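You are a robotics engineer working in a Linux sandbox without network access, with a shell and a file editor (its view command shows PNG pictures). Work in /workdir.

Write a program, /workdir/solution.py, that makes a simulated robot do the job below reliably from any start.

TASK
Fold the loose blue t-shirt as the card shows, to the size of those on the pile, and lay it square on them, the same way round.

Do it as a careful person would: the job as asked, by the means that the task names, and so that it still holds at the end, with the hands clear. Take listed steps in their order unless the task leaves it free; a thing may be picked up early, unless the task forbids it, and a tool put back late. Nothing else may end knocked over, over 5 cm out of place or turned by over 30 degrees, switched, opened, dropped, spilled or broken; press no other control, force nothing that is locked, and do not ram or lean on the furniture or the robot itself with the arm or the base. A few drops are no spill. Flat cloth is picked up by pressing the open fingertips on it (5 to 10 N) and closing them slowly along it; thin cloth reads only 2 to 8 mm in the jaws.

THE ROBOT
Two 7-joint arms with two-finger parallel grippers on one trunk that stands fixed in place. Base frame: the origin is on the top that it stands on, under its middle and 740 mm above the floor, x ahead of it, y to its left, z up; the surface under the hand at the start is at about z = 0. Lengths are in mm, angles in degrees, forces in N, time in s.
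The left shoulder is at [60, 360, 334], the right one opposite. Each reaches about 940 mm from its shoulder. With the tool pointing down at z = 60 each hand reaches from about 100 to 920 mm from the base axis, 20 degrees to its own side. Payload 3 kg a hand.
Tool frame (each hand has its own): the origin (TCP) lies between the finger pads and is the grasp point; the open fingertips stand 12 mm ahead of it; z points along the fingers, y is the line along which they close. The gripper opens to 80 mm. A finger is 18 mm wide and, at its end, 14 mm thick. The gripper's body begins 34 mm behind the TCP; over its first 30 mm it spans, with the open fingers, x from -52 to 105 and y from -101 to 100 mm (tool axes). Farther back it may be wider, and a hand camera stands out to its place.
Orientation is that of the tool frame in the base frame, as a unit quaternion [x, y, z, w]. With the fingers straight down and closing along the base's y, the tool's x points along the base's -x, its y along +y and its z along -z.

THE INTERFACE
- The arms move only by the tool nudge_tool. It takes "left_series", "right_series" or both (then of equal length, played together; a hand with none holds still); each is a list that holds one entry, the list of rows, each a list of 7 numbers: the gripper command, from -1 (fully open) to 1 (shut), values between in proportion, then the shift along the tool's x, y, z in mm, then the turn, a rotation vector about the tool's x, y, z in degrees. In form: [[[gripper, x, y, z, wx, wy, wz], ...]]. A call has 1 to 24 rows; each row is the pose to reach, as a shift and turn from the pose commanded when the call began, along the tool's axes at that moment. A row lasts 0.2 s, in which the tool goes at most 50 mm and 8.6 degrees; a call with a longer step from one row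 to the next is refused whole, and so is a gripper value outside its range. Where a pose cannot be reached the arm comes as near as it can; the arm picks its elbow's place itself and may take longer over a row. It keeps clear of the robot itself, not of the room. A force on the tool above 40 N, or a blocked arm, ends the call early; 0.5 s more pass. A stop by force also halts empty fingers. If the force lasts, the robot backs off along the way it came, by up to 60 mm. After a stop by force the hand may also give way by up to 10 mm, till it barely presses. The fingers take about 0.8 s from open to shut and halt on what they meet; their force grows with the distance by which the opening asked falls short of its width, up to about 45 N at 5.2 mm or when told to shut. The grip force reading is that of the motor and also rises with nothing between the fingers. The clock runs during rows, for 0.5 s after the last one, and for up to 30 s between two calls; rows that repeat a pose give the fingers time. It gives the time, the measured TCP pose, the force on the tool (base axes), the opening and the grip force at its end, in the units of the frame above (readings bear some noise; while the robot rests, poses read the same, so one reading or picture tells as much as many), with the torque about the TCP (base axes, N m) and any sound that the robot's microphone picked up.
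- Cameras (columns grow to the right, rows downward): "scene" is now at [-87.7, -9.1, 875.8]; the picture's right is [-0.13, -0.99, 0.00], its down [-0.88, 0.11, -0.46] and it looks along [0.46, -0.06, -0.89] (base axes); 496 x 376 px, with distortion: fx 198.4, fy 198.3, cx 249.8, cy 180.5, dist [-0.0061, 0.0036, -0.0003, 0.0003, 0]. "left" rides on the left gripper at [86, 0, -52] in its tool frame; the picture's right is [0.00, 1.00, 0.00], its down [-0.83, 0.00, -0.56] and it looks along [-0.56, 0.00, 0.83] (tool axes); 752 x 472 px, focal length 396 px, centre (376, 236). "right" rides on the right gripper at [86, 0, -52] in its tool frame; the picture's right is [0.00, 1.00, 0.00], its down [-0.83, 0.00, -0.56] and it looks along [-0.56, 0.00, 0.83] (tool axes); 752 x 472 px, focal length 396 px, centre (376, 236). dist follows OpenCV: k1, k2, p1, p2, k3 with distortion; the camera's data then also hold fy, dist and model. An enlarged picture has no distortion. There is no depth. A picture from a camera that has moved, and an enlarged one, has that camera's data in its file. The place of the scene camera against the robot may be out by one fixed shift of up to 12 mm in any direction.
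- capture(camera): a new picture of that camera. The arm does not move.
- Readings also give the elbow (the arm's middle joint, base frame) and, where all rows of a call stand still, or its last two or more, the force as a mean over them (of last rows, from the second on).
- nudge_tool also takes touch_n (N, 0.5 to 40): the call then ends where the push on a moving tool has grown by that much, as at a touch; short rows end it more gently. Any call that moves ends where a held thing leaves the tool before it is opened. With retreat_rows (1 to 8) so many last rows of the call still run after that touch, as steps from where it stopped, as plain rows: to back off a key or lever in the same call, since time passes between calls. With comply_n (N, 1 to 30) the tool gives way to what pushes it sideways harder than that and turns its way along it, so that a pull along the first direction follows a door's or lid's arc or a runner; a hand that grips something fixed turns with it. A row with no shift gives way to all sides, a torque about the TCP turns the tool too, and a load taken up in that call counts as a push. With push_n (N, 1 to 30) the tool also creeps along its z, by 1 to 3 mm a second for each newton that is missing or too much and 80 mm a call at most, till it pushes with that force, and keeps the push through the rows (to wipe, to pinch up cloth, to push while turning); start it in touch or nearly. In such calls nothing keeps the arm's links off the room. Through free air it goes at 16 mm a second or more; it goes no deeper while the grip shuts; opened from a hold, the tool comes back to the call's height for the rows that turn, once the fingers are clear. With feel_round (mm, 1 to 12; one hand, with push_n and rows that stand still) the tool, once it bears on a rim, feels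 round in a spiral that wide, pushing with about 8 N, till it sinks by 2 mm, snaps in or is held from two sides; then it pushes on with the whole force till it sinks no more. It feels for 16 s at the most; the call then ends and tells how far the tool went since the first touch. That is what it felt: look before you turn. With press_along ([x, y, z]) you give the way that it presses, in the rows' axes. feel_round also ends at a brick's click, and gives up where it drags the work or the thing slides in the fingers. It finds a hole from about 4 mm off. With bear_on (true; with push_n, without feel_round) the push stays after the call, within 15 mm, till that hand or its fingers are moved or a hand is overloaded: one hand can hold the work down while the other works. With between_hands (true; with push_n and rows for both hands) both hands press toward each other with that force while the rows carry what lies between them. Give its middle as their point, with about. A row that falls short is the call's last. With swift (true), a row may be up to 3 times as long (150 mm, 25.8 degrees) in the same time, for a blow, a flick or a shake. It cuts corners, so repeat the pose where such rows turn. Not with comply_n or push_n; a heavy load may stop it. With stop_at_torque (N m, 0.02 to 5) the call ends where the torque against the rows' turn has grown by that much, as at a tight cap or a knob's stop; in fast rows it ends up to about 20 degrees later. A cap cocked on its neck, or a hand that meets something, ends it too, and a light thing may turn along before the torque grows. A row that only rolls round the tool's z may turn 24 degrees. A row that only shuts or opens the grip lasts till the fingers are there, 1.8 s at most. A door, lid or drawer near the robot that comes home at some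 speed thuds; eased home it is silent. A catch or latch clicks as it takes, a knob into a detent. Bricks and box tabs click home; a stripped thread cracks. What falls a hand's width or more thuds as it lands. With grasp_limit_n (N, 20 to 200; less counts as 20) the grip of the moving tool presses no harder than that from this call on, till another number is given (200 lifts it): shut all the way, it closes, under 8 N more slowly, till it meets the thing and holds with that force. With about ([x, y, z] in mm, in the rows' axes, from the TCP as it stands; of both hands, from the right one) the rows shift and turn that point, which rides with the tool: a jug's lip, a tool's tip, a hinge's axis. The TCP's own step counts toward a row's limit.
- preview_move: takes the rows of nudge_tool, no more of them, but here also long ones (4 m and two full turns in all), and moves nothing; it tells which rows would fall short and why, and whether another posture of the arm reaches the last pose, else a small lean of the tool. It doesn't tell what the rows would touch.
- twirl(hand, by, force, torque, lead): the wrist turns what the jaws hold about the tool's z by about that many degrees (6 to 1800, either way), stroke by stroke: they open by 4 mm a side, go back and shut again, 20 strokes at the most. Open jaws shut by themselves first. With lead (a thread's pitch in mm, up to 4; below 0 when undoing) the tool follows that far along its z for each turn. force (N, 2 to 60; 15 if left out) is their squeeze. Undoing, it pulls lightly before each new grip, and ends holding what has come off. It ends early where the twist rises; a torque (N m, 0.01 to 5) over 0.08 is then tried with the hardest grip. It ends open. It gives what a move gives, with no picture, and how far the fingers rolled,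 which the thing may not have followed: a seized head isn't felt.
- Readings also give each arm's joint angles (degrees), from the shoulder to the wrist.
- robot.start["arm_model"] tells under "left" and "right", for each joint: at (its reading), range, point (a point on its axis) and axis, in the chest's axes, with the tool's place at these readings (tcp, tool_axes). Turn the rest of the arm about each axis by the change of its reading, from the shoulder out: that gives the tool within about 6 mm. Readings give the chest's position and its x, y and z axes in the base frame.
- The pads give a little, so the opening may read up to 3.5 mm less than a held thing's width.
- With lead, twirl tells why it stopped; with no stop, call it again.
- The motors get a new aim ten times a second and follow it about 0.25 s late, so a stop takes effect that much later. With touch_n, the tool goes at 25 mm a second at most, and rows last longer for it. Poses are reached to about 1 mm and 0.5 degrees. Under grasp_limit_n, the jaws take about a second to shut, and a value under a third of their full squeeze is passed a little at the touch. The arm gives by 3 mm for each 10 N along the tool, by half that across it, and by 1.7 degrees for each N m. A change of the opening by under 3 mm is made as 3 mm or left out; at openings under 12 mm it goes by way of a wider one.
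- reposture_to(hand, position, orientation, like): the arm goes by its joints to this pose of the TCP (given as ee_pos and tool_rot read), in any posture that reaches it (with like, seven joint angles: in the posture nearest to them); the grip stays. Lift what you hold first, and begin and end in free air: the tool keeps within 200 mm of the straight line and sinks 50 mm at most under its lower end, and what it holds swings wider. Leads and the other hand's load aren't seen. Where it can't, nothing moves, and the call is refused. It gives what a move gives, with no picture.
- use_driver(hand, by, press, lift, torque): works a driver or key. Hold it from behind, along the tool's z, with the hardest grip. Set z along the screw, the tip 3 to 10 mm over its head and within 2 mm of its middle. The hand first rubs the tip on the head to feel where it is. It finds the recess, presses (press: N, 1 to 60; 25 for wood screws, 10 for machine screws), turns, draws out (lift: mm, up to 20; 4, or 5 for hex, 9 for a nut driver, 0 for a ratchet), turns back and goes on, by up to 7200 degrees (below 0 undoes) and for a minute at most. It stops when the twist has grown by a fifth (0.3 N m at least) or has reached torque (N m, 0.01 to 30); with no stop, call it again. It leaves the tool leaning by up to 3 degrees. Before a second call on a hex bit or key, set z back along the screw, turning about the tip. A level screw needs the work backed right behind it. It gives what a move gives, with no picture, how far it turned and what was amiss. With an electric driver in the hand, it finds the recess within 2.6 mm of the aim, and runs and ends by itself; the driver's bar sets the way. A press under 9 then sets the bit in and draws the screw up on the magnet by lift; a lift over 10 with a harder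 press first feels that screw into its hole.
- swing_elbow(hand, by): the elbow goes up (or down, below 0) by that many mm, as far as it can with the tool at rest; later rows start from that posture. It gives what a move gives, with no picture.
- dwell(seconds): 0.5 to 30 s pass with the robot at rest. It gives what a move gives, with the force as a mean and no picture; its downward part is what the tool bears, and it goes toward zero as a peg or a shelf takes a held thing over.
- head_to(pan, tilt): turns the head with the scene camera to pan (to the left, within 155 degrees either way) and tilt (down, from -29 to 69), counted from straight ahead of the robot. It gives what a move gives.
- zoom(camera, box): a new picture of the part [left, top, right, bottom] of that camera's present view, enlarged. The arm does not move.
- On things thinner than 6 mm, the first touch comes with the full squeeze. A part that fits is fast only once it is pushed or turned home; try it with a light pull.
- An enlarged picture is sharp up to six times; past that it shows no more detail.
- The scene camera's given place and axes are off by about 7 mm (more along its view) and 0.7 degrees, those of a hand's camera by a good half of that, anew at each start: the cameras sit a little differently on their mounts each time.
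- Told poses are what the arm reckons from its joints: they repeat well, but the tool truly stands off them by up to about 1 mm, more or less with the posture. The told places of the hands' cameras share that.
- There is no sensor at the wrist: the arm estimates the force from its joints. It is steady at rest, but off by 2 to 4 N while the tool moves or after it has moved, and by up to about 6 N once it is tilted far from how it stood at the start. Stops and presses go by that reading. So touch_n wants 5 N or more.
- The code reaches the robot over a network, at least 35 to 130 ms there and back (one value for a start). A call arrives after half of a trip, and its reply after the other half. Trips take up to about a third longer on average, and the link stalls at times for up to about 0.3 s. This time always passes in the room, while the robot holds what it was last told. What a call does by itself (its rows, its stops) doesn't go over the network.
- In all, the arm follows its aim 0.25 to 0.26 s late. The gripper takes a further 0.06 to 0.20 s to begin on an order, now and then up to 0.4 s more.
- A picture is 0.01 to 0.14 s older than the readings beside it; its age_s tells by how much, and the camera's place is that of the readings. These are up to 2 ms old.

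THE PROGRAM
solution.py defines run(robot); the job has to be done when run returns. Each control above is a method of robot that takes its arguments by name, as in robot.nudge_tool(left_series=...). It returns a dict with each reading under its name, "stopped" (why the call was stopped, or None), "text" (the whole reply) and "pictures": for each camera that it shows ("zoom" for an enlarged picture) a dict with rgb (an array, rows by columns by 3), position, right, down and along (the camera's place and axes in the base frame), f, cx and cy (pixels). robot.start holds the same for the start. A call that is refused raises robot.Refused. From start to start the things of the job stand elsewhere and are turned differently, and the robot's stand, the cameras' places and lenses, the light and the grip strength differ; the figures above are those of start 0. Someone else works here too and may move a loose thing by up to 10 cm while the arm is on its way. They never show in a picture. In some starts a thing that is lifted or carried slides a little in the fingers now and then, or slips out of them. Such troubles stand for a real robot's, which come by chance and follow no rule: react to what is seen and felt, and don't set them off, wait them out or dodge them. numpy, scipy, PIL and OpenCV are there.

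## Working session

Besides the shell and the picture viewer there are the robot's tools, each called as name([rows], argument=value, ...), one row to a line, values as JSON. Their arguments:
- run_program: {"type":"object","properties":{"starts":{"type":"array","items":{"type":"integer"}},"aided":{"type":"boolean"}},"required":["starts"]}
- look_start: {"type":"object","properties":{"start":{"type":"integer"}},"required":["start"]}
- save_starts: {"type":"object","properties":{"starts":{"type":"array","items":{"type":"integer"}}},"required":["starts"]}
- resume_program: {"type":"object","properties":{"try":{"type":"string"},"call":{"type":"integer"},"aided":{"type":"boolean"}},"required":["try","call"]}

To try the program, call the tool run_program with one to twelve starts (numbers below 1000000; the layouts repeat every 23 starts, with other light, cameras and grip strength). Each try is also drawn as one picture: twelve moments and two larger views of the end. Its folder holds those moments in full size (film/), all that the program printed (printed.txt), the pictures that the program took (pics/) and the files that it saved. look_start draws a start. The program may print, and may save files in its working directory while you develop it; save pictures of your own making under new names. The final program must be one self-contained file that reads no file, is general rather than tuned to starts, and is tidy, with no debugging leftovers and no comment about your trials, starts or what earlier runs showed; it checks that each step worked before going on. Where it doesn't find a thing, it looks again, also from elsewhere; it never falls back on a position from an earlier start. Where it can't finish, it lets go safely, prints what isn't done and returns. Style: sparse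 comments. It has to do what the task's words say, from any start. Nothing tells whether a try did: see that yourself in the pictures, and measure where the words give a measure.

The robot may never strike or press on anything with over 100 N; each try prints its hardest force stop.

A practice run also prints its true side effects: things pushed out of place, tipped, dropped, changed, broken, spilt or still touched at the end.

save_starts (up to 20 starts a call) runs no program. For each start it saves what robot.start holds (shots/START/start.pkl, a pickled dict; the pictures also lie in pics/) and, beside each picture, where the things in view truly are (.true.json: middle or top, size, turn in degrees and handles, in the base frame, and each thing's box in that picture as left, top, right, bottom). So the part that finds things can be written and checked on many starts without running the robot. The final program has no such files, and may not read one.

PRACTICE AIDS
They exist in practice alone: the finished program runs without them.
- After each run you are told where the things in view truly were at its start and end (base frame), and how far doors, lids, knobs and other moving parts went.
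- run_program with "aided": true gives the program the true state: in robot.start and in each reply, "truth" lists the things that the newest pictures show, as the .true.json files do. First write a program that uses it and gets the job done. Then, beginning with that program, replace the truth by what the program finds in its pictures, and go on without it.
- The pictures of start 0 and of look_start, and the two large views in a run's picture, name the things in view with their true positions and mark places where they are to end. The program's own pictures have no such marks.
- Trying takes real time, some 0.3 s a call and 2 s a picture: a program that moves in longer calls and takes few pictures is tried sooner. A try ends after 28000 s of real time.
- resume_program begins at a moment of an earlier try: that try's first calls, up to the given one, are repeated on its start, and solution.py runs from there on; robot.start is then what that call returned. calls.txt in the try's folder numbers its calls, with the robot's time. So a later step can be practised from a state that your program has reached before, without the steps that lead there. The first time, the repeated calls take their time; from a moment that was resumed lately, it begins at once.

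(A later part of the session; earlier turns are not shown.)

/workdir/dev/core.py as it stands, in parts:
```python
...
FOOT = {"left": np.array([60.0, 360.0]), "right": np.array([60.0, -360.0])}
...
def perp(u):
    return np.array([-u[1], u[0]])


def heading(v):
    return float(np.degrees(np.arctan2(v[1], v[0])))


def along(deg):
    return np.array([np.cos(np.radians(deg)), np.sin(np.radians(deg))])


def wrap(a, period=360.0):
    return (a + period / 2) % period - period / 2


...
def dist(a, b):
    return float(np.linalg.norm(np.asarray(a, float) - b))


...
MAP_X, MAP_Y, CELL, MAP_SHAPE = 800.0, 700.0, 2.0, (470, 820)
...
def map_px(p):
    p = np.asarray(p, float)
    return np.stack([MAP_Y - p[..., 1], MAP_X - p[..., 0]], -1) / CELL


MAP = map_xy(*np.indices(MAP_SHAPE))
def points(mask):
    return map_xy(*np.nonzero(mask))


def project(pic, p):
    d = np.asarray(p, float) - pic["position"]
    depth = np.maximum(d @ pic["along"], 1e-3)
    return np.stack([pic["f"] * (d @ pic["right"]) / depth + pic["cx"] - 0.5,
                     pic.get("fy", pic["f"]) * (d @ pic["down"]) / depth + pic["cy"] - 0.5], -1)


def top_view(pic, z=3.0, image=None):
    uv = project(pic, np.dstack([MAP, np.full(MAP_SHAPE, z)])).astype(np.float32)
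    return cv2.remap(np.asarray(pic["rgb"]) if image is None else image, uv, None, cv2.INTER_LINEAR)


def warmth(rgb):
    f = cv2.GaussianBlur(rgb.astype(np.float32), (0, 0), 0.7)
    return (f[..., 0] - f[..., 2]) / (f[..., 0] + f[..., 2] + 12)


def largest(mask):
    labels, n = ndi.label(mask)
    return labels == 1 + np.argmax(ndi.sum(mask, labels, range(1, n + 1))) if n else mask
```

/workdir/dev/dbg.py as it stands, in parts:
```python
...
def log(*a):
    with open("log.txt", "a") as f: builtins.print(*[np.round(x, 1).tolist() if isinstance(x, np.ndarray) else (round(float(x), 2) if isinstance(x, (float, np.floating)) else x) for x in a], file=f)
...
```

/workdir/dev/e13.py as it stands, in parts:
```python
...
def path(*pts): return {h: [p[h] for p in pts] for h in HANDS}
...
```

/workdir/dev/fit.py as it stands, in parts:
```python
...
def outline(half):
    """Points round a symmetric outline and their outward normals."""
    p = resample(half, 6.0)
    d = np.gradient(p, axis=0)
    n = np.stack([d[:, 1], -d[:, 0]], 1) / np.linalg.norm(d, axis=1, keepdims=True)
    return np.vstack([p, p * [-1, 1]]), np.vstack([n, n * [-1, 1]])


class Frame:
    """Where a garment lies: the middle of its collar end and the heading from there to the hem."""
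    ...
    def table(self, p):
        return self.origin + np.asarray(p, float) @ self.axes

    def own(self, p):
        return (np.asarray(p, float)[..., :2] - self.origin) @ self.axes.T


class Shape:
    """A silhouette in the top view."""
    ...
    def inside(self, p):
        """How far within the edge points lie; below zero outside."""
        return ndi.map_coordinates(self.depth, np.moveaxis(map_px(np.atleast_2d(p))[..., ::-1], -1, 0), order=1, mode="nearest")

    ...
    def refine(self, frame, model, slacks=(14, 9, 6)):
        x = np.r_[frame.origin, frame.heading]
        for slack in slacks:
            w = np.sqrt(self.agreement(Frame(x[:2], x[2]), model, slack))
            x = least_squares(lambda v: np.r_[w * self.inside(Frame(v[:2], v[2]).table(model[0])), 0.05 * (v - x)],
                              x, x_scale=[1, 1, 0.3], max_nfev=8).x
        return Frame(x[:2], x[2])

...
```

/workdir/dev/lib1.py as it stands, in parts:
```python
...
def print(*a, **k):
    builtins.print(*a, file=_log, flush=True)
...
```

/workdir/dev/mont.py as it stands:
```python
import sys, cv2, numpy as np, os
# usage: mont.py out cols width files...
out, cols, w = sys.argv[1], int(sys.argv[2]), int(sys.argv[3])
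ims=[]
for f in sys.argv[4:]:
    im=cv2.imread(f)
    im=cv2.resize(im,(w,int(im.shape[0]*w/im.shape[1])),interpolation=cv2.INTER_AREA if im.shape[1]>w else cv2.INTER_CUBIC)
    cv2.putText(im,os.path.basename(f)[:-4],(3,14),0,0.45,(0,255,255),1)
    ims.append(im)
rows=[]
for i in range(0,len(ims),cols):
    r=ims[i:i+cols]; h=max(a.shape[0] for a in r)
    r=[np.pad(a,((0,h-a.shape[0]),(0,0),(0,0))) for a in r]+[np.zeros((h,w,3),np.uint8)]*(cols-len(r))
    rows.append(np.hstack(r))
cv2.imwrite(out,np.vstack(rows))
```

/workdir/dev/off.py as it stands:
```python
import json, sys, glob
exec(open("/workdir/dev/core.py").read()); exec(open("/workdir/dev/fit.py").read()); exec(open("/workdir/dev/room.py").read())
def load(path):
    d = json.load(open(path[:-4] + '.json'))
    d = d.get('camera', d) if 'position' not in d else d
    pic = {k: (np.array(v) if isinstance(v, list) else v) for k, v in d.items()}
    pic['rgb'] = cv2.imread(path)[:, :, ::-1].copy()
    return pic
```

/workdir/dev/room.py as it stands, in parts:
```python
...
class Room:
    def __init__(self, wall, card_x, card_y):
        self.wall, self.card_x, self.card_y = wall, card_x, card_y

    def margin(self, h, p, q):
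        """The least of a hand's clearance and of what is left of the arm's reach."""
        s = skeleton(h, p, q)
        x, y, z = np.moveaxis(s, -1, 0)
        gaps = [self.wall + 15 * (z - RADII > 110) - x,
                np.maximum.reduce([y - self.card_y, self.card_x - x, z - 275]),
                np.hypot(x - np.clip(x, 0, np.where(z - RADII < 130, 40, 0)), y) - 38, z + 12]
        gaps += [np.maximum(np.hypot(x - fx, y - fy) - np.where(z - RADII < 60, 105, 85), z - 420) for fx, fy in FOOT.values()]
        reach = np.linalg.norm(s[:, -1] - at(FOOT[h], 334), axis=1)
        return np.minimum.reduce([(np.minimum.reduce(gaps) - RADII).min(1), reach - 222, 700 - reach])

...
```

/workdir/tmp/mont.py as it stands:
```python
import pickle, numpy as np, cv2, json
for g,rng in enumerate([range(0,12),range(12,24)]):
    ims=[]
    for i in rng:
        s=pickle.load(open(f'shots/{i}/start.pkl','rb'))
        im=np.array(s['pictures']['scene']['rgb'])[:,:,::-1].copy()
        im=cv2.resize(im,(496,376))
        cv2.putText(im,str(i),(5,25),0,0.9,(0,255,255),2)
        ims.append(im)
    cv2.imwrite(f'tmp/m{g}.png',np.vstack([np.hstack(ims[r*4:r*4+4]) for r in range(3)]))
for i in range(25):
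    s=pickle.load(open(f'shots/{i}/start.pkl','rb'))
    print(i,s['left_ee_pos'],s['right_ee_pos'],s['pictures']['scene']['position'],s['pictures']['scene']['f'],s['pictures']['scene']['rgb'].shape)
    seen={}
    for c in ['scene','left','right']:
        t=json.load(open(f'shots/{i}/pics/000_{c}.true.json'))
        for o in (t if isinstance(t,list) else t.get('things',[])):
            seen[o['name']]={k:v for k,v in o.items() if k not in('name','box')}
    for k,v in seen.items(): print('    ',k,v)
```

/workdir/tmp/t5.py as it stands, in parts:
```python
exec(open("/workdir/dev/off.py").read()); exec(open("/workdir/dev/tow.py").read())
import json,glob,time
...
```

View /workdir/tmp/m.png

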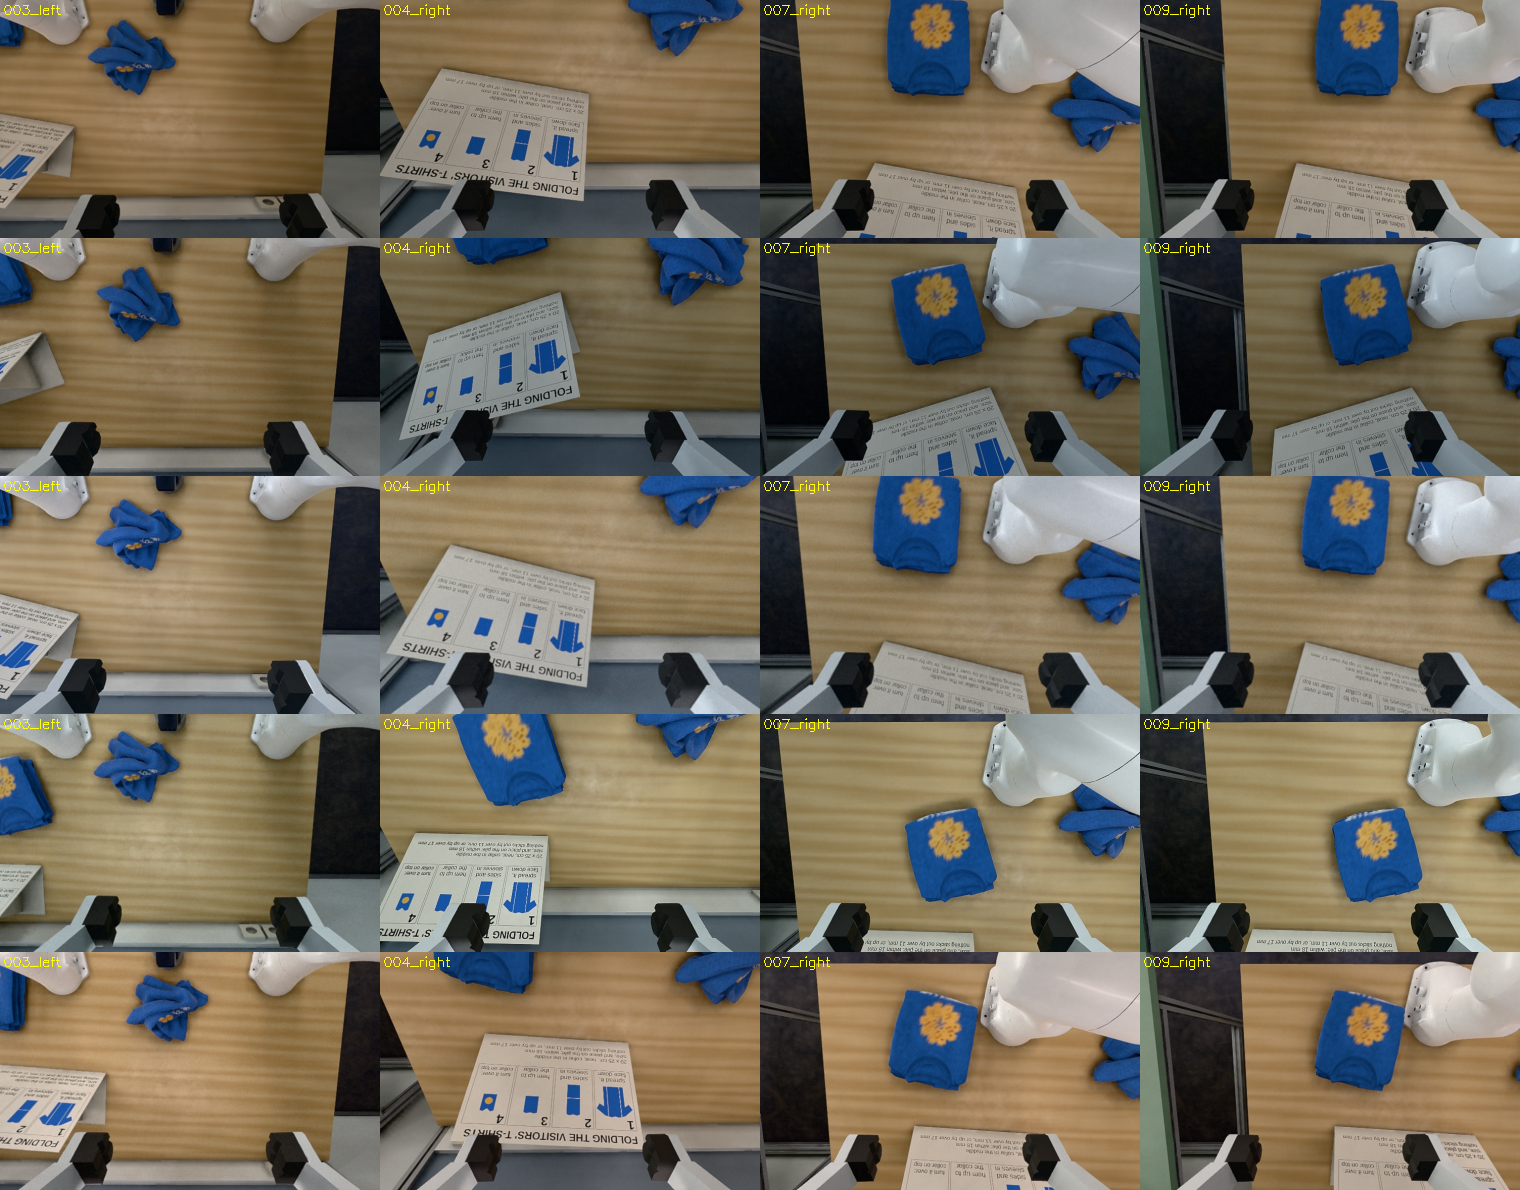

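```bash
cd /workdir; cat > dev/see.py <<'EOF'


SIZE = np.array([214.0, 244.0])


def blue(rgb):
    return ndi.binary_opening(warmth(rgb) < -0.25)


def wood(top):
    """The bare table in a top view."""
    warm = warmth(top)
    return warm > 0.55 * np.median(warm[warm > 0.1]) if (warm > 0.1).any() else warm > 0.1


def find_wall(pic):
    bare = ndi.binary_opening(wood(top_view(pic, 0)), iterations=3)[:, (MAP[0, :, 1] > -150) & (MAP[0, :, 1] < 330)]
    rows = np.nonzero(bare.mean(1) > 0.3)[0]
    return float(MAP[rows[0], 0, 0]) if len(rows) else None


def find_card(pic, wall):
    """The card's near left corner, facing along its depth; None if there is none."""
    top = top_view(pic, 0)
    light, bare = top.astype(float).mean(2), wood(top)
    paper = ~bare & ~blue(top) & (light > 0.7 * np.median(light[bare])) & (MAP[..., 0] > 200) & (MAP[..., 0] < wall - 20)
    paper = largest(ndi.binary_opening(ndi.binary_closing(paper, iterations=2), iterations=4))
    if paper.sum() * CELL ** 2 < 8000:
        return None
    hull = cv2.approxPolyDP(cv2.convexHull(points(paper).astype(np.float32)), 7, True)[:, 0]
    a, b = max(zip(hull, np.roll(hull, -1, 0)), key=lambda e: 2 * (e[0][1] - e[1][1]) - dist(*e))
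    return Frame(a, heading(perp(b - a)))


def relief(pics, xy, heights):
    """The height at each place of a grid, from pictures taken side by side."""
    def grain(pic):
        light = np.log(np.asarray(pic["rgb"], np.float32).sum(2) + 20)
        return cv2.GaussianBlur(light, (0, 0), 0.8) - cv2.GaussianBlur(light, (0, 0), 5)

    grains, score = [grain(p) for p in pics], []
    for z in heights:
        grid = np.dstack([xy, np.full(xy.shape[:2], z)])
        seen = np.array([cv2.remap(g, project(p, grid).astype(np.float32), None, cv2.INTER_LINEAR) for p, g in zip(pics, grains)])
        common, total = (cv2.GaussianBlur(v, (0, 0), 2.5) for v in (seen.mean(0) ** 2, (seen ** 2).mean(0)))
        score.append(common / (total + 1e-6))
    return ndi.median_filter(heights[np.argmax(score, 0)], 5)


def grid(frame, half):
    g = np.arange(-half, half + 1, CELL)
    return frame.table(np.stack(np.meshgrid(g, g), -1))


def pile_mask(top):
    return largest(ndi.binary_fill_holes(ndi.binary_closing(blue(top) & (MAP[..., 1] < -390), iterations=6)))


def box_frame(shape, toward):
    """The middle of a squarish silhouette, and the way of its sides nearest to a heading."""
    middle, _, angle = cv2.minAreaRect(shape.points.astype(np.float32))
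    return Frame(middle, toward + wrap(angle - toward, 90))


def find_pile(pics):
    """The middle of the top shirt, facing toward its collar, and its height."""
    middle = points(pile_mask(top_view(pics[0], 40))).mean(0)
    height = float(np.median(relief(pics, grid(Frame(middle, 0), 70), np.arange(0, 130, 1.0))))
    top = top_view(pics[0], height - 8)
    shape = Shape(pile_mask(top))
    motif = points(ndi.binary_erosion(shape.mask, iterations=6) & wood(top))
    frame = box_frame(shape, heading(shape.points.mean(0) - motif.mean(0)) if len(motif) > 100 else 0)
    return shape.refine(frame, FOLDED), height


FOLDED = outline(np.array([(0, -1), (1, -1), (1, 0.6)]) * SIZE / 2)
EOF
cat > tmp/t7.py <<'EOF'
import sys,pickle,time; sys.path.insert(0,'dev')
from off import *
exec(open('dev/see.py').read())
for k in range(12):
    S=pickle.load(open(f'runs/041_start{k}/survey.pkl','rb')); T={}
    for p,tr in S.values():
        for t in tr:
            if t['name'] not in T or t['centre'][2]>T[t['name']]['centre'][2]: T[t['name']]=t
    w=find_wall(S['over'][0]); c=find_card(S['card'][0],w); t=T['folding card']
    tf=Frame(t['centre'][:2],t['yaw']+90); s=f"{k} wall {w} card err {(c.origin-tf.table([210,-96.5])).round()} {c.heading-tf.heading:.1f}"
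    t0=time.time(); f,h=find_pile([S['pile0'][0],S['pile1'][0]]); t=T.get('folded blue t-shirt')
    if t: s+=f" | pile err {Frame(t['centre'][:2],t['yaw']+90).own(f.origin).round(1)} {f.heading-t['yaw']-90:.1f} h {h} vs {t['foot_top_z'][1]}"
    else: s+=f" | {f.origin.round()} {f.heading:.0f} {h}"
    print(s, round(time.time()-t0,1))
S=pickle.load(open(f'runs/041_start10/survey.pkl','rb'))
ims=[]
for z in (0,60):
    im=top_view(S['pile1'][0],z)[:,:,::-1].copy()
    cv2.circle(im,tuple(map_px(FOOT['right']).astype(int)),int(85/2),(0,0,255),1)
    for x in range(-100,301,100):
        for y in range(-700,-199,100): cv2.circle(im,tuple(map_px([x,y]).astype(int)),1,(0,255,0),-1)
    ims.append(cv2.resize(im[240:470,440:700],None,fx=2,fy=2))
cv2.imwrite('tmp/m.png',np.hstack(ims))
EOF
python tmp/t7.py
```

```text
Traceback (most recent call last):
  File "/workdir/tmp/t7.py", line 9, in <module>
    w=find_wall(S['over'][0]); c=find_card(S['card'][0],w); t=T['folding card']
                                                              ~^^^^^^^^^^^^^^^^
KeyError: 'folding card'
```

View /workdir/tmp/m.png

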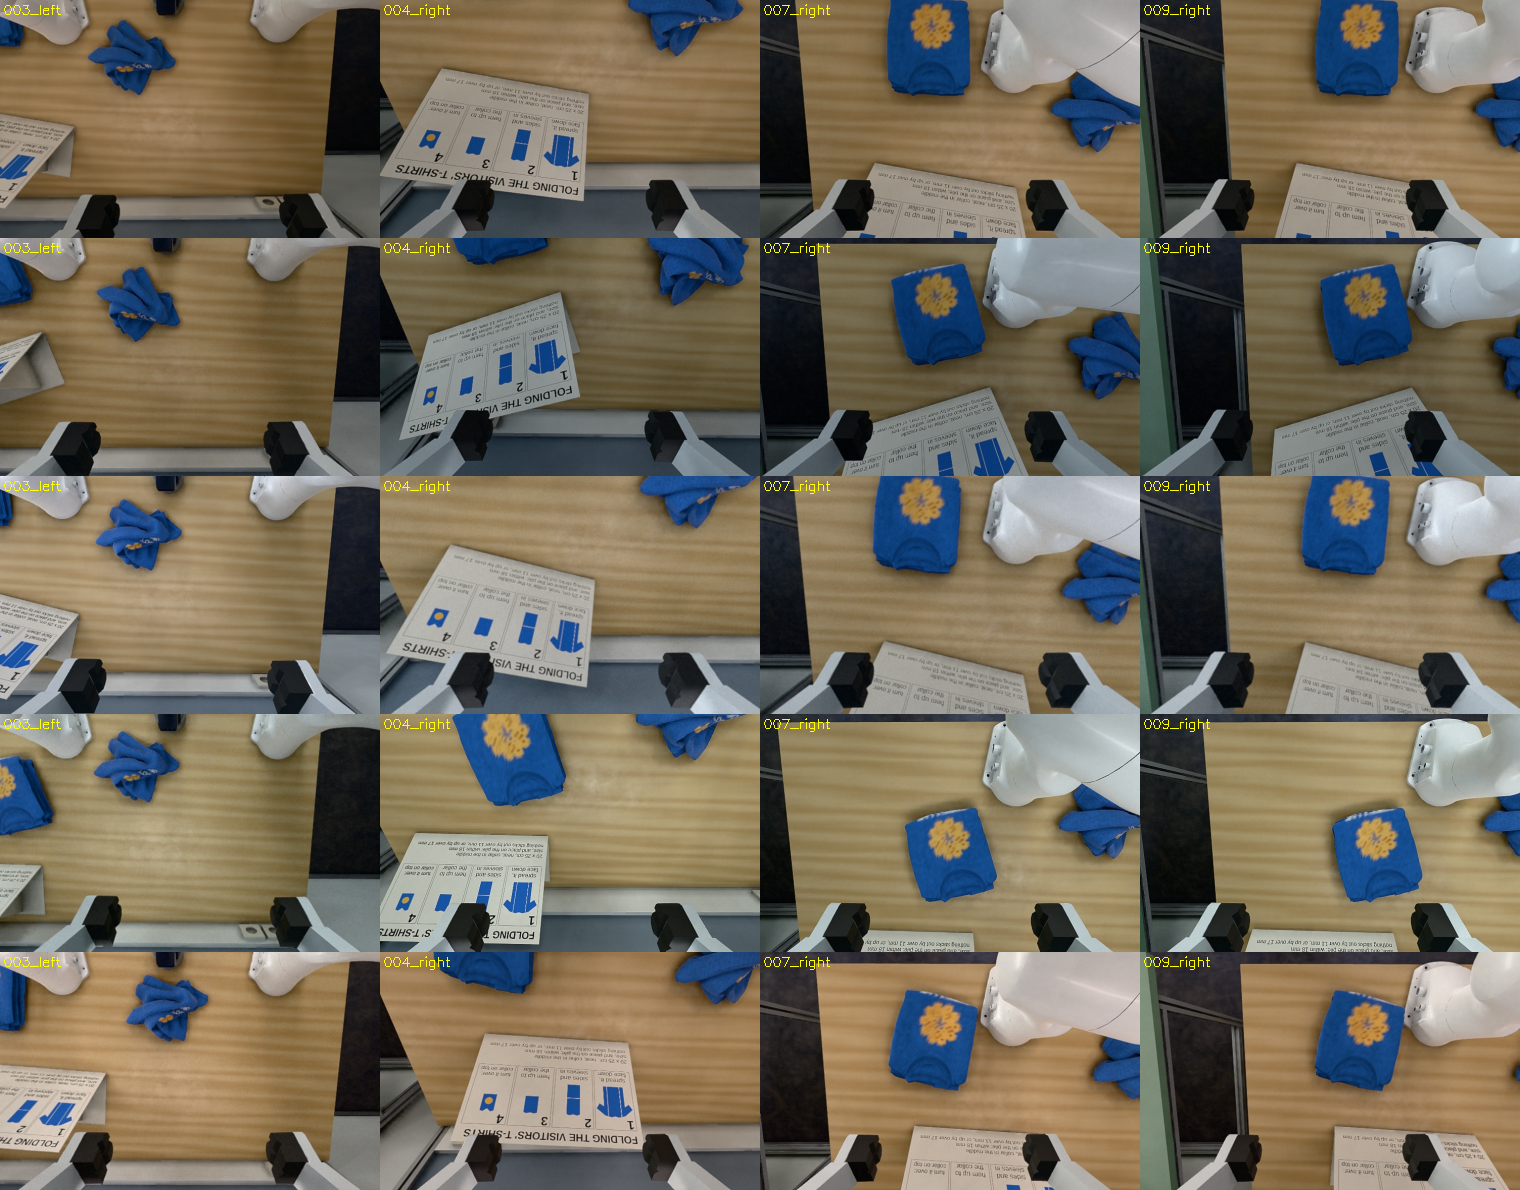

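```bash
cd /workdir && rm -f tmp/m.png && python - <<'EOF'
s=open('tmp/t7.py').read()
s=s.replace("for p,tr in S.values():","for tr in [v[1] for v in S.values()]+[json.load(open(f))['things'] for f in glob.glob(f'shots/{k}/pics/*.true.json')]:")
open('tmp/t7.py','w').write(s)
EOF
sed -i '2a import os; os.path.exists(sys.argv[1]) and os.remove(sys.argv[1])' dev/mont.py; python tmp/t7.py
```

```text
0 wall 682.0 card err [  6. -11.] -0.3 | pile err [-6. 10.] 2.8 h 54.0 vs 22.0 0.2
1 wall 720.0 card err [-2. -7.] 0.2 | pile err [ 1.4 10.1] -2.1 h 59.0 vs 62.0 0.2
2 wall 734.0 card err [ 3. -6.] 0.4 | pile err [2.  9.6] -1.6 h 55.0 vs 62.0 0.2
3 wall 678.0 card err [ 1. -5.] 0.2 | pile err [2.5 7.3] -0.7 h 54.0 vs 62.0 0.2
4 wall 738.0 card err [  1. -11.] 0.1 | pile err [-0.1 10.3] -1.8 h 61.0 vs 62.0 0.2
5 wall 728.0 card err [-4. -9.] 0.4 | pile err [-1.6  4.6] -1.0 h 58.0 vs 62.0 0.2
6 wall 728.0 card err [-13. -80.] 0.7 | pile err [-5.5  5.6] -1.5 h 53.0 vs 62.0 0.2
7 wall 730.0 card err [ -1. -10.] -0.2 | pile err [1.3 4.3] -2.5 h 56.0 vs 62.0 0.2
8 wall 738.0 card err [ 7. -6.] 0.8 | pile err [-0.  13.7] -1.4 h 61.0 vs 62.0 0.2
9 wall 680.0 card err [-0.  1.] -1.5 | [  36. -623.] -2 66.0 0.4
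10 wall 732.0 card err [ 5. -6.] 0.3 | pile err [ 0.5 13.9] -1.5 h 63.0 vs 62.0 0.2
11 wall 730.0 card err [10. -7.] 0.1 | pile err [-0.7 15.3] -1.0 h 44.0 vs 62.0 0.4
```

View /workdir/tmp/m.png

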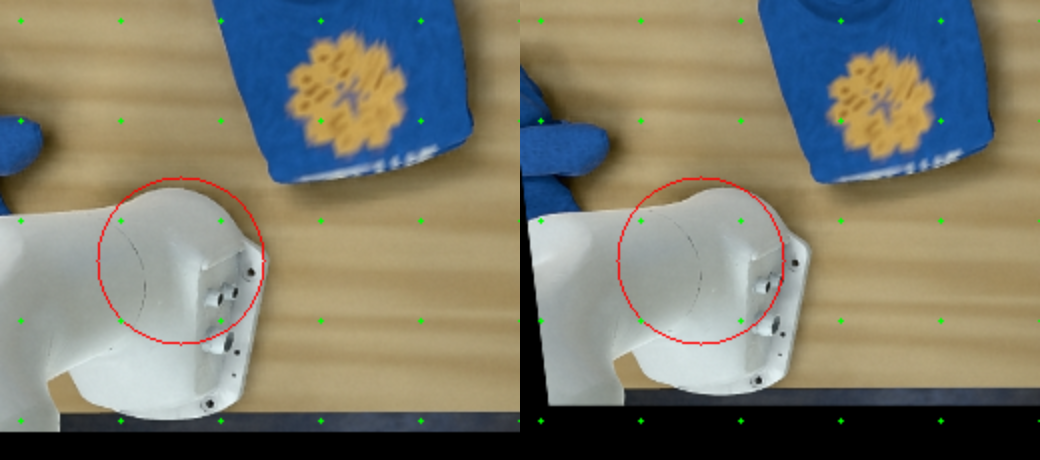

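```bash
cd /workdir && cat > tmp/t8.py <<'EOF'
import sys,pickle,time; sys.path.insert(0,'dev')
from off import *
exec(open('dev/see.py').read())
ims=[]
for k in range(12):
    S=pickle.load(open(f'runs/041_start{k}/survey.pkl','rb')); T={}
    for tr in [v[1] for v in S.values()]+[json.load(open(f))['things'] for f in glob.glob(f'shots/{k}/pics/*.true.json')]:
        for t in tr:
            if t['name'] not in T or t['centre'][2]>T[t['name']]['centre'][2]: T[t['name']]=t
    t=T.get('folded blue t-shirt')
    if not t or k==0: continue
    f=Frame(t['centre'][:2],t['yaw']+90); s=str(k)
    for v in ('pile0','pile1'):
        o=f.own(points(pile_mask(top_view(S[v][0],54)))); s+=f"  {np.percentile(o,[0.2,99.8],axis=0).T.round().tolist()}"
    print(s)
    if k in (1,8):
        g=np.arange(150,-150,-0.75); xy=f.table(np.stack(np.meshgrid(g,g),-1)); p=S['pile0'][0]
        im=cv2.remap(np.asarray(p['rgb']),project(p,np.dstack([xy,np.full(xy.shape[:2],54)])).astype(np.float32),None,cv2.INTER_CUBIC)[:,:,::-1].copy()
        cv2.rectangle(im,(int((150-107)/.75),int((150-122)/.75)),(int((150+107)/.75),int((150+122)/.75)),(0,255,255),1); ims.append(im)
    if k==6: ims.append(top_view(S['card'][0],0)[:400,400:800,::-1])
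cv2.imwrite('tmp/m.png',np.hstack(ims))
EOF
python tmp/t8.py
```

```text
1  [[-100.0, 103.0], [-113.0, 112.0]]  [[-100.0, 104.0], [-113.0, 112.0]]
2  [[-100.0, 104.0], [-114.0, 111.0]]  [[-101.0, 104.0], [-114.0, 112.0]]
3  [[-99.0, 105.0], [-115.0, 110.0]]  [[-99.0, 105.0], [-115.0, 110.0]]
4  [[-103.0, 102.0], [-113.0, 113.0]]  [[-103.0, 102.0], [-113.0, 113.0]]
5  [[-104.0, 101.0], [-118.0, 108.0]]  [[-103.0, 101.0], [-118.0, 107.0]]
6  [[-107.0, 96.0], [-117.0, 108.0]]  [[-108.0, 95.0], [-117.0, 108.0]]
7  [[-101.0, 103.0], [-118.0, 111.0]]  [[-102.0, 103.0], [-117.0, 110.0]]
8  [[-103.0, 103.0], [-110.0, 119.0]]  [[-102.0, 104.0], [-112.0, 117.0]]
10  [[-102.0, 103.0], [-110.0, 117.0]]  [[-101.0, 105.0], [-113.0, 117.0]]
11  [[-98.0, 101.0], [-104.0, 116.0]]  [[-101.0, 98.0], [-103.0, 117.0]]
```

View /workdir/tmp/m.png

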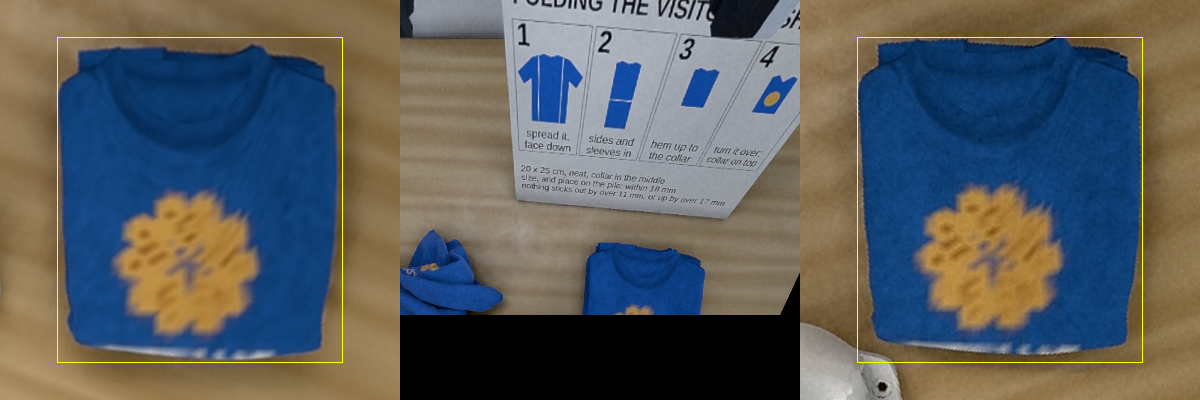

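```bash
cd /workdir && cat > tmp/t9.py <<'EOF'
import sys,pickle,time; sys.path.insert(0,'dev')
from off import *
exec(open('dev/see.py').read())
def chroma(im):
    f=cv2.GaussianBlur(im.astype(np.float32),(0,0),1.2); return f[...,0]/(f[...,2]+1), f[...,1]/(f[...,2]+1)
for k in range(12):
    S=pickle.load(open(f'runs/041_start{k}/survey.pkl','rb')); s=str(k)
    for v,sel in (('pile0',MAP[...,1]<-420),('card',(MAP[...,1]>-300)&(MAP[...,0]<340))):
        top=top_view(S[v][0],40); m=ndi.binary_erosion(blue(top)&sel,iterations=3); r,g=chroma(top)
        if m.sum()>50: s+=f"  {v} r/b {np.percentile(r[m],[10,50,90]).round(2)} g/b {np.percentile(g[m],[10,50,90]).round(2)}"
    print(s)
ims=[]
for d in ('040','036'):
    p=pickle.load(open(f'runs/{d}_start1/scan_pile.pkl','rb'))[0]; f=Frame((180,-583),20); g=np.arange(190,-190,-1.25); xy=f.table(np.stack(np.meshgrid(g,g),-1))
    im=cv2.remap(np.asarray(p['rgb']),project(p,np.dstack([xy,np.full(xy.shape[:2],70)])).astype(np.float32),None,cv2.INTER_CUBIC)
    r,gg=chroma(im); ims+=[im[:,:,::-1],cv2.applyColorMap(np.clip(r*255/0.4,0,255).astype(np.uint8),cv2.COLORMAP_JET)]
cv2.imwrite('tmp/m.png',np.hstack(ims))
EOF
python tmp/t9.py
```

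```text
0  pile0 r/b [0.07 0.1  0.11] g/b [0.5  0.52 0.52]  card r/b [0.1  0.18 0.26] g/b [0.5  0.53 0.55]
1  pile0 r/b [0.09 0.12 0.15] g/b [0.51 0.53 0.54]  card r/b [0.14 0.22 0.32] g/b [0.51 0.55 0.58]
2  pile0 r/b [0.07 0.08 0.11] g/b [0.47 0.48 0.49]  card r/b [0.09 0.15 0.2 ] g/b [0.47 0.5  0.51]
3  pile0 r/b [0.12 0.14 0.15] g/b [0.5  0.5  0.51]  card r/b [0.13 0.19 0.28] g/b [0.49 0.52 0.55]
4  pile0 r/b [0.14 0.16 0.18] g/b [0.52 0.54 0.54]  card r/b [0.18 0.23 0.27] g/b [0.52 0.55 0.56]
5  pile0 r/b [0.1  0.13 0.15] g/b [0.5  0.51 0.52]  card r/b [0.16 0.21 0.27] g/b [0.5  0.53 0.55]
6  pile0 r/b [0.09 0.11 0.14] g/b [0.47 0.48 0.49]  card r/b [0.1  0.16 0.21] g/b [0.45 0.48 0.5 ]
7  pile0 r/b [0.04 0.06 0.08] g/b [0.46 0.48 0.49]  card r/b [0.07 0.14 0.19] g/b [0.46 0.5  0.52]
8  pile0 r/b [0.09 0.11 0.14] g/b [0.51 0.53 0.54]  card r/b [0.15 0.23 0.32] g/b [0.52 0.55 0.59]
9  pile0 r/b [0.08 0.1  0.13] g/b [0.49 0.51 0.52]  card r/b [0.13 0.19 0.25] g/b [0.5  0.53 0.55]
10  pile0 r/b [0.11 0.14 0.15] g/b [0.52 0.53 0.54]  card r/b [0.13 0.2  0.29] g/b [0.51 0.54 0.58]
11  pile0 r/b [0.12 0.15 0.17] g/b [0.52 0.53 0.54]  card r/b [0.19 0.24 0.27] g/b [0.52 0.55 0.56]
```

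View /workdir/tmp/m.png

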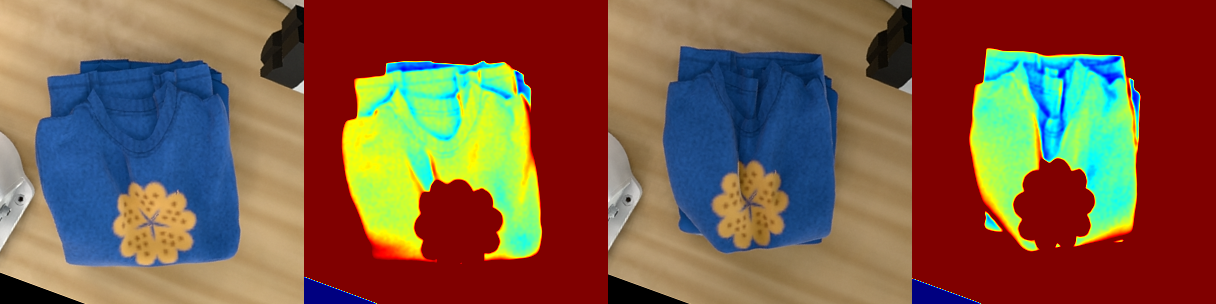

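```bash
cd /workdir
cat > dev/tow.py <<'EOF'


# A shirt towed by a corner of its fold follows like a trailer whose axle lies HITCH behind the fingers.
HITCH = 190.0
GRIP = np.array([91.0, -104.0])
RIM = np.array([(a, b) for a in (-1, -0.5, 0, 0.5, 1) for b in (-1, -0.5, 0, 0.5, 1) if max(abs(a), abs(b)) == 1]) * (104, 118)
CORNERS = RIM[np.abs(RIM).min(1) > 100]


def box_gap(frame, half, p):
    """Distance of points from a rectangle round the frame's origin; below zero inside."""
    d = np.abs(frame.own(p)) - half
    return np.linalg.norm(np.maximum(d, 0), axis=-1) + np.minimum(d.max(-1), 0)


def misplaced(frame, goal):
    return float(np.abs(goal.own(frame.table(CORNERS)) - CORNERS).max())


def trail(frame, side, bends, length):
    """The ways of the fingers and of the shirt's rim, its headings and its last place."""
    grip = frame.table(GRIP * [side, 1])
    pull = heading(grip - frame.origin) + np.r_[0, np.cumsum(np.degrees(bends * length / len(bends) / HITCH))]
    steps = along((pull[1:] + pull[:-1]) / 2).T * length / len(bends)
    ahead = along(pull).T
    hand = grip + np.vstack([(0, 0), np.cumsum(steps, 0)]) + HITCH * (ahead - ahead[0])
    middle, turn = hand - np.linalg.norm(GRIP) * ahead, frame.heading + pull - pull[0]
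    rim = middle[:, None] + RIM[:, :1] * along(turn + 90).T[:, None] + RIM[:, 1:] * along(turn).T[:, None]
    return hand, rim, pull, Frame(middle[-1], turn[-1])


def tow_plan(start, goal, sides, room):
    """The cost of towing by these corners in turn, and the way and headings of the first pull."""
    far = dist(start.origin, goal.origin)
    counts = [max(2, int(far / 40))] + [max(2, int(far / 150))] * (len(sides) - 1)

    def legs(x):
        frame = start
        for side, part in zip(sides, np.split(x, np.cumsum(np.add(counts, 1))[:-1])):
            hand, rim, pull, frame = trail(frame, side, part[1:], 100 * part[0])
            yield hand, rim, pull, frame, part

    def cost(x):
        terms = []
        for i, (hand, rim, pull, frame, part) in enumerate(legs(x)):
            gaps = np.r_[np.linalg.norm(rim[1:] - FOOT["right"], axis=2).min(1) - 85, room.card_gap(rim[1:], 0).min(1),
                         np.linalg.norm(hand - FOOT["right"], axis=1) - (145 if i else 190), room.card_gap(hand, 0) - 110,
                         -12 - box_gap(goal, SIZE / 2, hand[:1]) if i else 0]
            terms += [0.2 * np.minimum(gaps, 0), 1.5 * part[1:], 1.5 * np.diff(part[1:]), [(1.5 if i else 0.4) * part[0]]]
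        return np.concatenate(terms + [0.5 * (frame.table(CORNERS) - goal.table(CORNERS)).ravel()])

    guess = np.concatenate([np.r_[max(far, 10) / 100 * (0.15 if i else 1), np.zeros(n)] for i, n in enumerate(counts)])
    low, high = (np.concatenate([np.r_[a, np.full(n, b)] for n in counts]) for a, b in ((0, -1.1), (15, 1.1)))
    best = least_squares(cost, guess, bounds=(low, high), max_nfev=40, ftol=1e-4)
    tow_plan.legs = list(legs(best.x))  # DEV
    hand, _, pull, frame, _ = next(legs(best.x))
    return best.cost, hand, pull, frame
EOF
python - <<'EOF'
s=open('/workdir/dev/room.py').read()
s=s.replace('''    def __init__(self, wall, card_x, card_y):
        self.wall, self.card_x, self.card_y = wall, card_x, card_y
''','''    """The wall behind the table, and the near left corner of the tent card in front of it."""

    def __init__(self, wall, card):
        self.wall, self.card = wall, card

    def card_gap(self, p, z):
        side, depth = np.moveaxis(self.card.own(p), -1, 0)
        front = 0.33 * z - 0.94 * depth
        return np.maximum(np.hypot(np.maximum(side, 0), np.maximum(front, 0)) + np.minimum(np.maximum(side, front), 0), z - 270)
''').replace('''np.maximum.reduce([y - self.card_y, self.card_x - x, z - 275]),
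                np''','''self.card_gap(s, z),
                np''')
open('/workdir/dev/room.py','w').write(s)
EOF
cat > tmp/t10.py <<'EOF'
import sys,pickle,time; sys.path.insert(0,'dev')
from off import *
exec(open('dev/see.py').read()); exec(open('dev/tow.py').read())
WALL={0:682,3:678,9:680,15:680,18:680,12:698,13:704}
ims=[]
for k in range(23):
    T={}
    for tr in [json.load(open(f))['things'] for f in glob.glob(f'shots/{k}/pics/*.true.json')]:
        for t in tr:
            if t['name'] not in T or t['centre'][2]>T[t['name']]['centre'][2]: T[t['name']]=t
    t=T.get('folded blue t-shirt'); goal=Frame(t['centre'][:2],t['yaw']+90) if t else {3:Frame((145,-583),-13),9:Frame((36,-623),-2),13:Frame((100,-600),0)}[k]
    t=T['folding card']; tf=Frame(t['centre'][:2],t['yaw']+90); room=Room(WALL.get(k,735),Frame(tf.table([210,-96.5]),tf.heading))
    start=Frame((room.wall-62-118,max(0,room.card.origin[1]+285)),0); res=[]; t0=time.time()
    for sides in ([-1],[-1,1],[-1,1,-1]):
        c=tow_plan(start,goal,sides,room)[0]; res.append((c,tow_plan.legs))
    print(k,[(round(c,1),round(misplaced(l[-1][3],goal)),[round(x[4][0]*100) for x in l]) for c,l in res],round(time.time()-t0,1))
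    c,legs=min(res,key=lambda r:r[0]+6*len(r[1]))
    im=np.full(MAP_SHAPE+(3,),255,np.uint8); pl=lambda P,col,cl=True,w=1: cv2.polylines(im,[map_px(P).astype(np.int32)],cl,col,w,cv2.LINE_AA)
    sq=np.array([(1,1),(1,-1),(-1,-1),(-1,1)]); pl(goal.table(sq*SIZE/2),(0,160,0),w=3); pl(tf.table(sq*[210,96]),(0,0,0),w=3); cv2.circle(im,tuple(map_px(FOOT['right']).astype(int)),43,(0,0,0),3)
    for (hand,rim,pull,fr,_),col in zip(legs,[(255,120,0),(0,0,255),(200,0,200)]):
        pl(hand,col,False,3)
        for r in list(rim[::3])+[rim[-1]]: pl(cv2.convexHull(r.astype(np.float32))[:,0],col)
    im=im[40:,270:770].copy(); cv2.putText(im,str(k),(10,400),0,1.6,(0,0,0),3); ims.append(cv2.resize(im,None,fx=.5,fy=.5,interpolation=cv2.INTER_AREA))
ims.append(ims[0]*0); cv2.imwrite('tmp/m.png',np.vstack([np.hstack(ims[i:i+6]) for i in range(0,24,6)]))
EOF
rm -f tmp/m.png; python tmp/t10.py
```

```text
0 [(np.float64(185.3), 3, [773]), (np.float64(60.5), 0, [789, 97]), (np.float64(91.5), 0, [650, 102, 91])] 0.6
1 [(np.float64(10.3), 1, [702]), (np.float64(4.3), 0, [686, 27]), (np.float64(4.1), 0, [661, 25, 26])] 0.5
2 [(np.float64(47.9), 4, [731]), (np.float64(26.0), 1, [789, 115]), (np.float64(84.3), 6, [596, 0, 137])] 0.6
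3 [(np.float64(7.3), 0, [701]), (np.float64(32.5), 2, [728, 86]), (np.float64(11.9), 0, [549, 19, 145])] 0.7
4 [(np.float64(9.4), 0, [745]), (np.float64(9.6), 0, [749, 0]), (np.float64(11.7), 0, [644, 0, 100])] 0.6
5 [(np.float64(33.8), 2, [694]), (np.float64(13.2), 0, [694, 27]), (np.float64(19.4), 0, [639, 40, 54])] 0.5
6 [(np.float64(207.0), 11, [706]), (np.float64(229.7), 10, [751, 52]), (np.float64(222.9), 9, [758, 48, 0])] 0.5
7 [(np.float64(308.0), 2, [731]), (np.float64(238.8), 2, [739, 50]), (np.float64(246.3), 0, [698, 49, 37])] 0.5
8 [(np.float64(10.6), 0, [766]), (np.float64(45.6), 2, [814, 123]), (np.float64(12.4), 0, [628, 0, 137])] 0.5
9 [(np.float64(19.3), 1, [806]), (np.float64(13.5), 0, [802, 58]), (np.float64(16.0), 0, [665, 80, 117])] 0.7
10 [(np.float64(4.0), 0, [615]), (np.float64(4.4), 0, [615, 7]), (np.float64(6.4), 0, [504, 44, 102])] 0.4
11 [(np.float64(110.9), 3, [875]), (np.float64(121.7), 3, [917, 84]), (np.float64(154.5), 4, [828, 23, 61])] 1.1
12 [(np.float64(13.9), 0, [827]), (np.float64(13.9), 0, [827, 0]), (np.float64(23.2), 0, [675, 21, 150])] 0.9
13 [(np.float64(17.2), 1, [747]), (np.float64(9.9), 0, [745, 39]), (np.float64(10.9), 0, [648, 51, 87])] 0.6
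14 [(np.float64(84.6), 1, [720]), (np.float64(77.2), 0, [742, 69]), (np.float64(54.3), 0, [695, 3, 39])] 0.7
15 [(np.float64(14.1), 1, [751]), (np.float64(10.7), 0, [742, 32]), (np.float64(15.1), 0, [627, 55, 109])] 0.5
16 [(np.float64(35.3), 2, [742]), (np.float64(13.1), 0, [754, 53]), (np.float64(12.7), 0, [759, 43, 0])] 0.7
17 [(np.float64(8.7), 0, [754]), (np.float64(8.7), 0, [754, 0]), (np.float64(10.5), 0, [663, 0, 95])] 0.7
18 [(np.float64(105.3), 5, [742]), (np.float64(8.7), 0, [750, 88]), (np.float64(9.1), 0, [718, 85, 35])] 0.7
19 [(np.float64(5.9), 0, [818]), (np.float64(5.9), 0, [818, 0]), (np.float64(7.8), 0, [743, 50, 79])] 0.7
20 [(np.float64(7.7), 0, [720]), (np.float64(11.8), 1, [725, 14]), (np.float64(9.6), 0, [617, 0, 102])] 0.6
21 [(np.float64(25.2), 2, [763]), (np.float64(36.4), 1, [827, 121]), (np.float64(28.6), 2, [625, 0, 142])] 0.8
22 [(np.float64(6.3), 0, [732]), (np.float64(6.3), 0, [732, 0]), (np.float64(9.4), 0, [619, 26, 113])] 0.6
```

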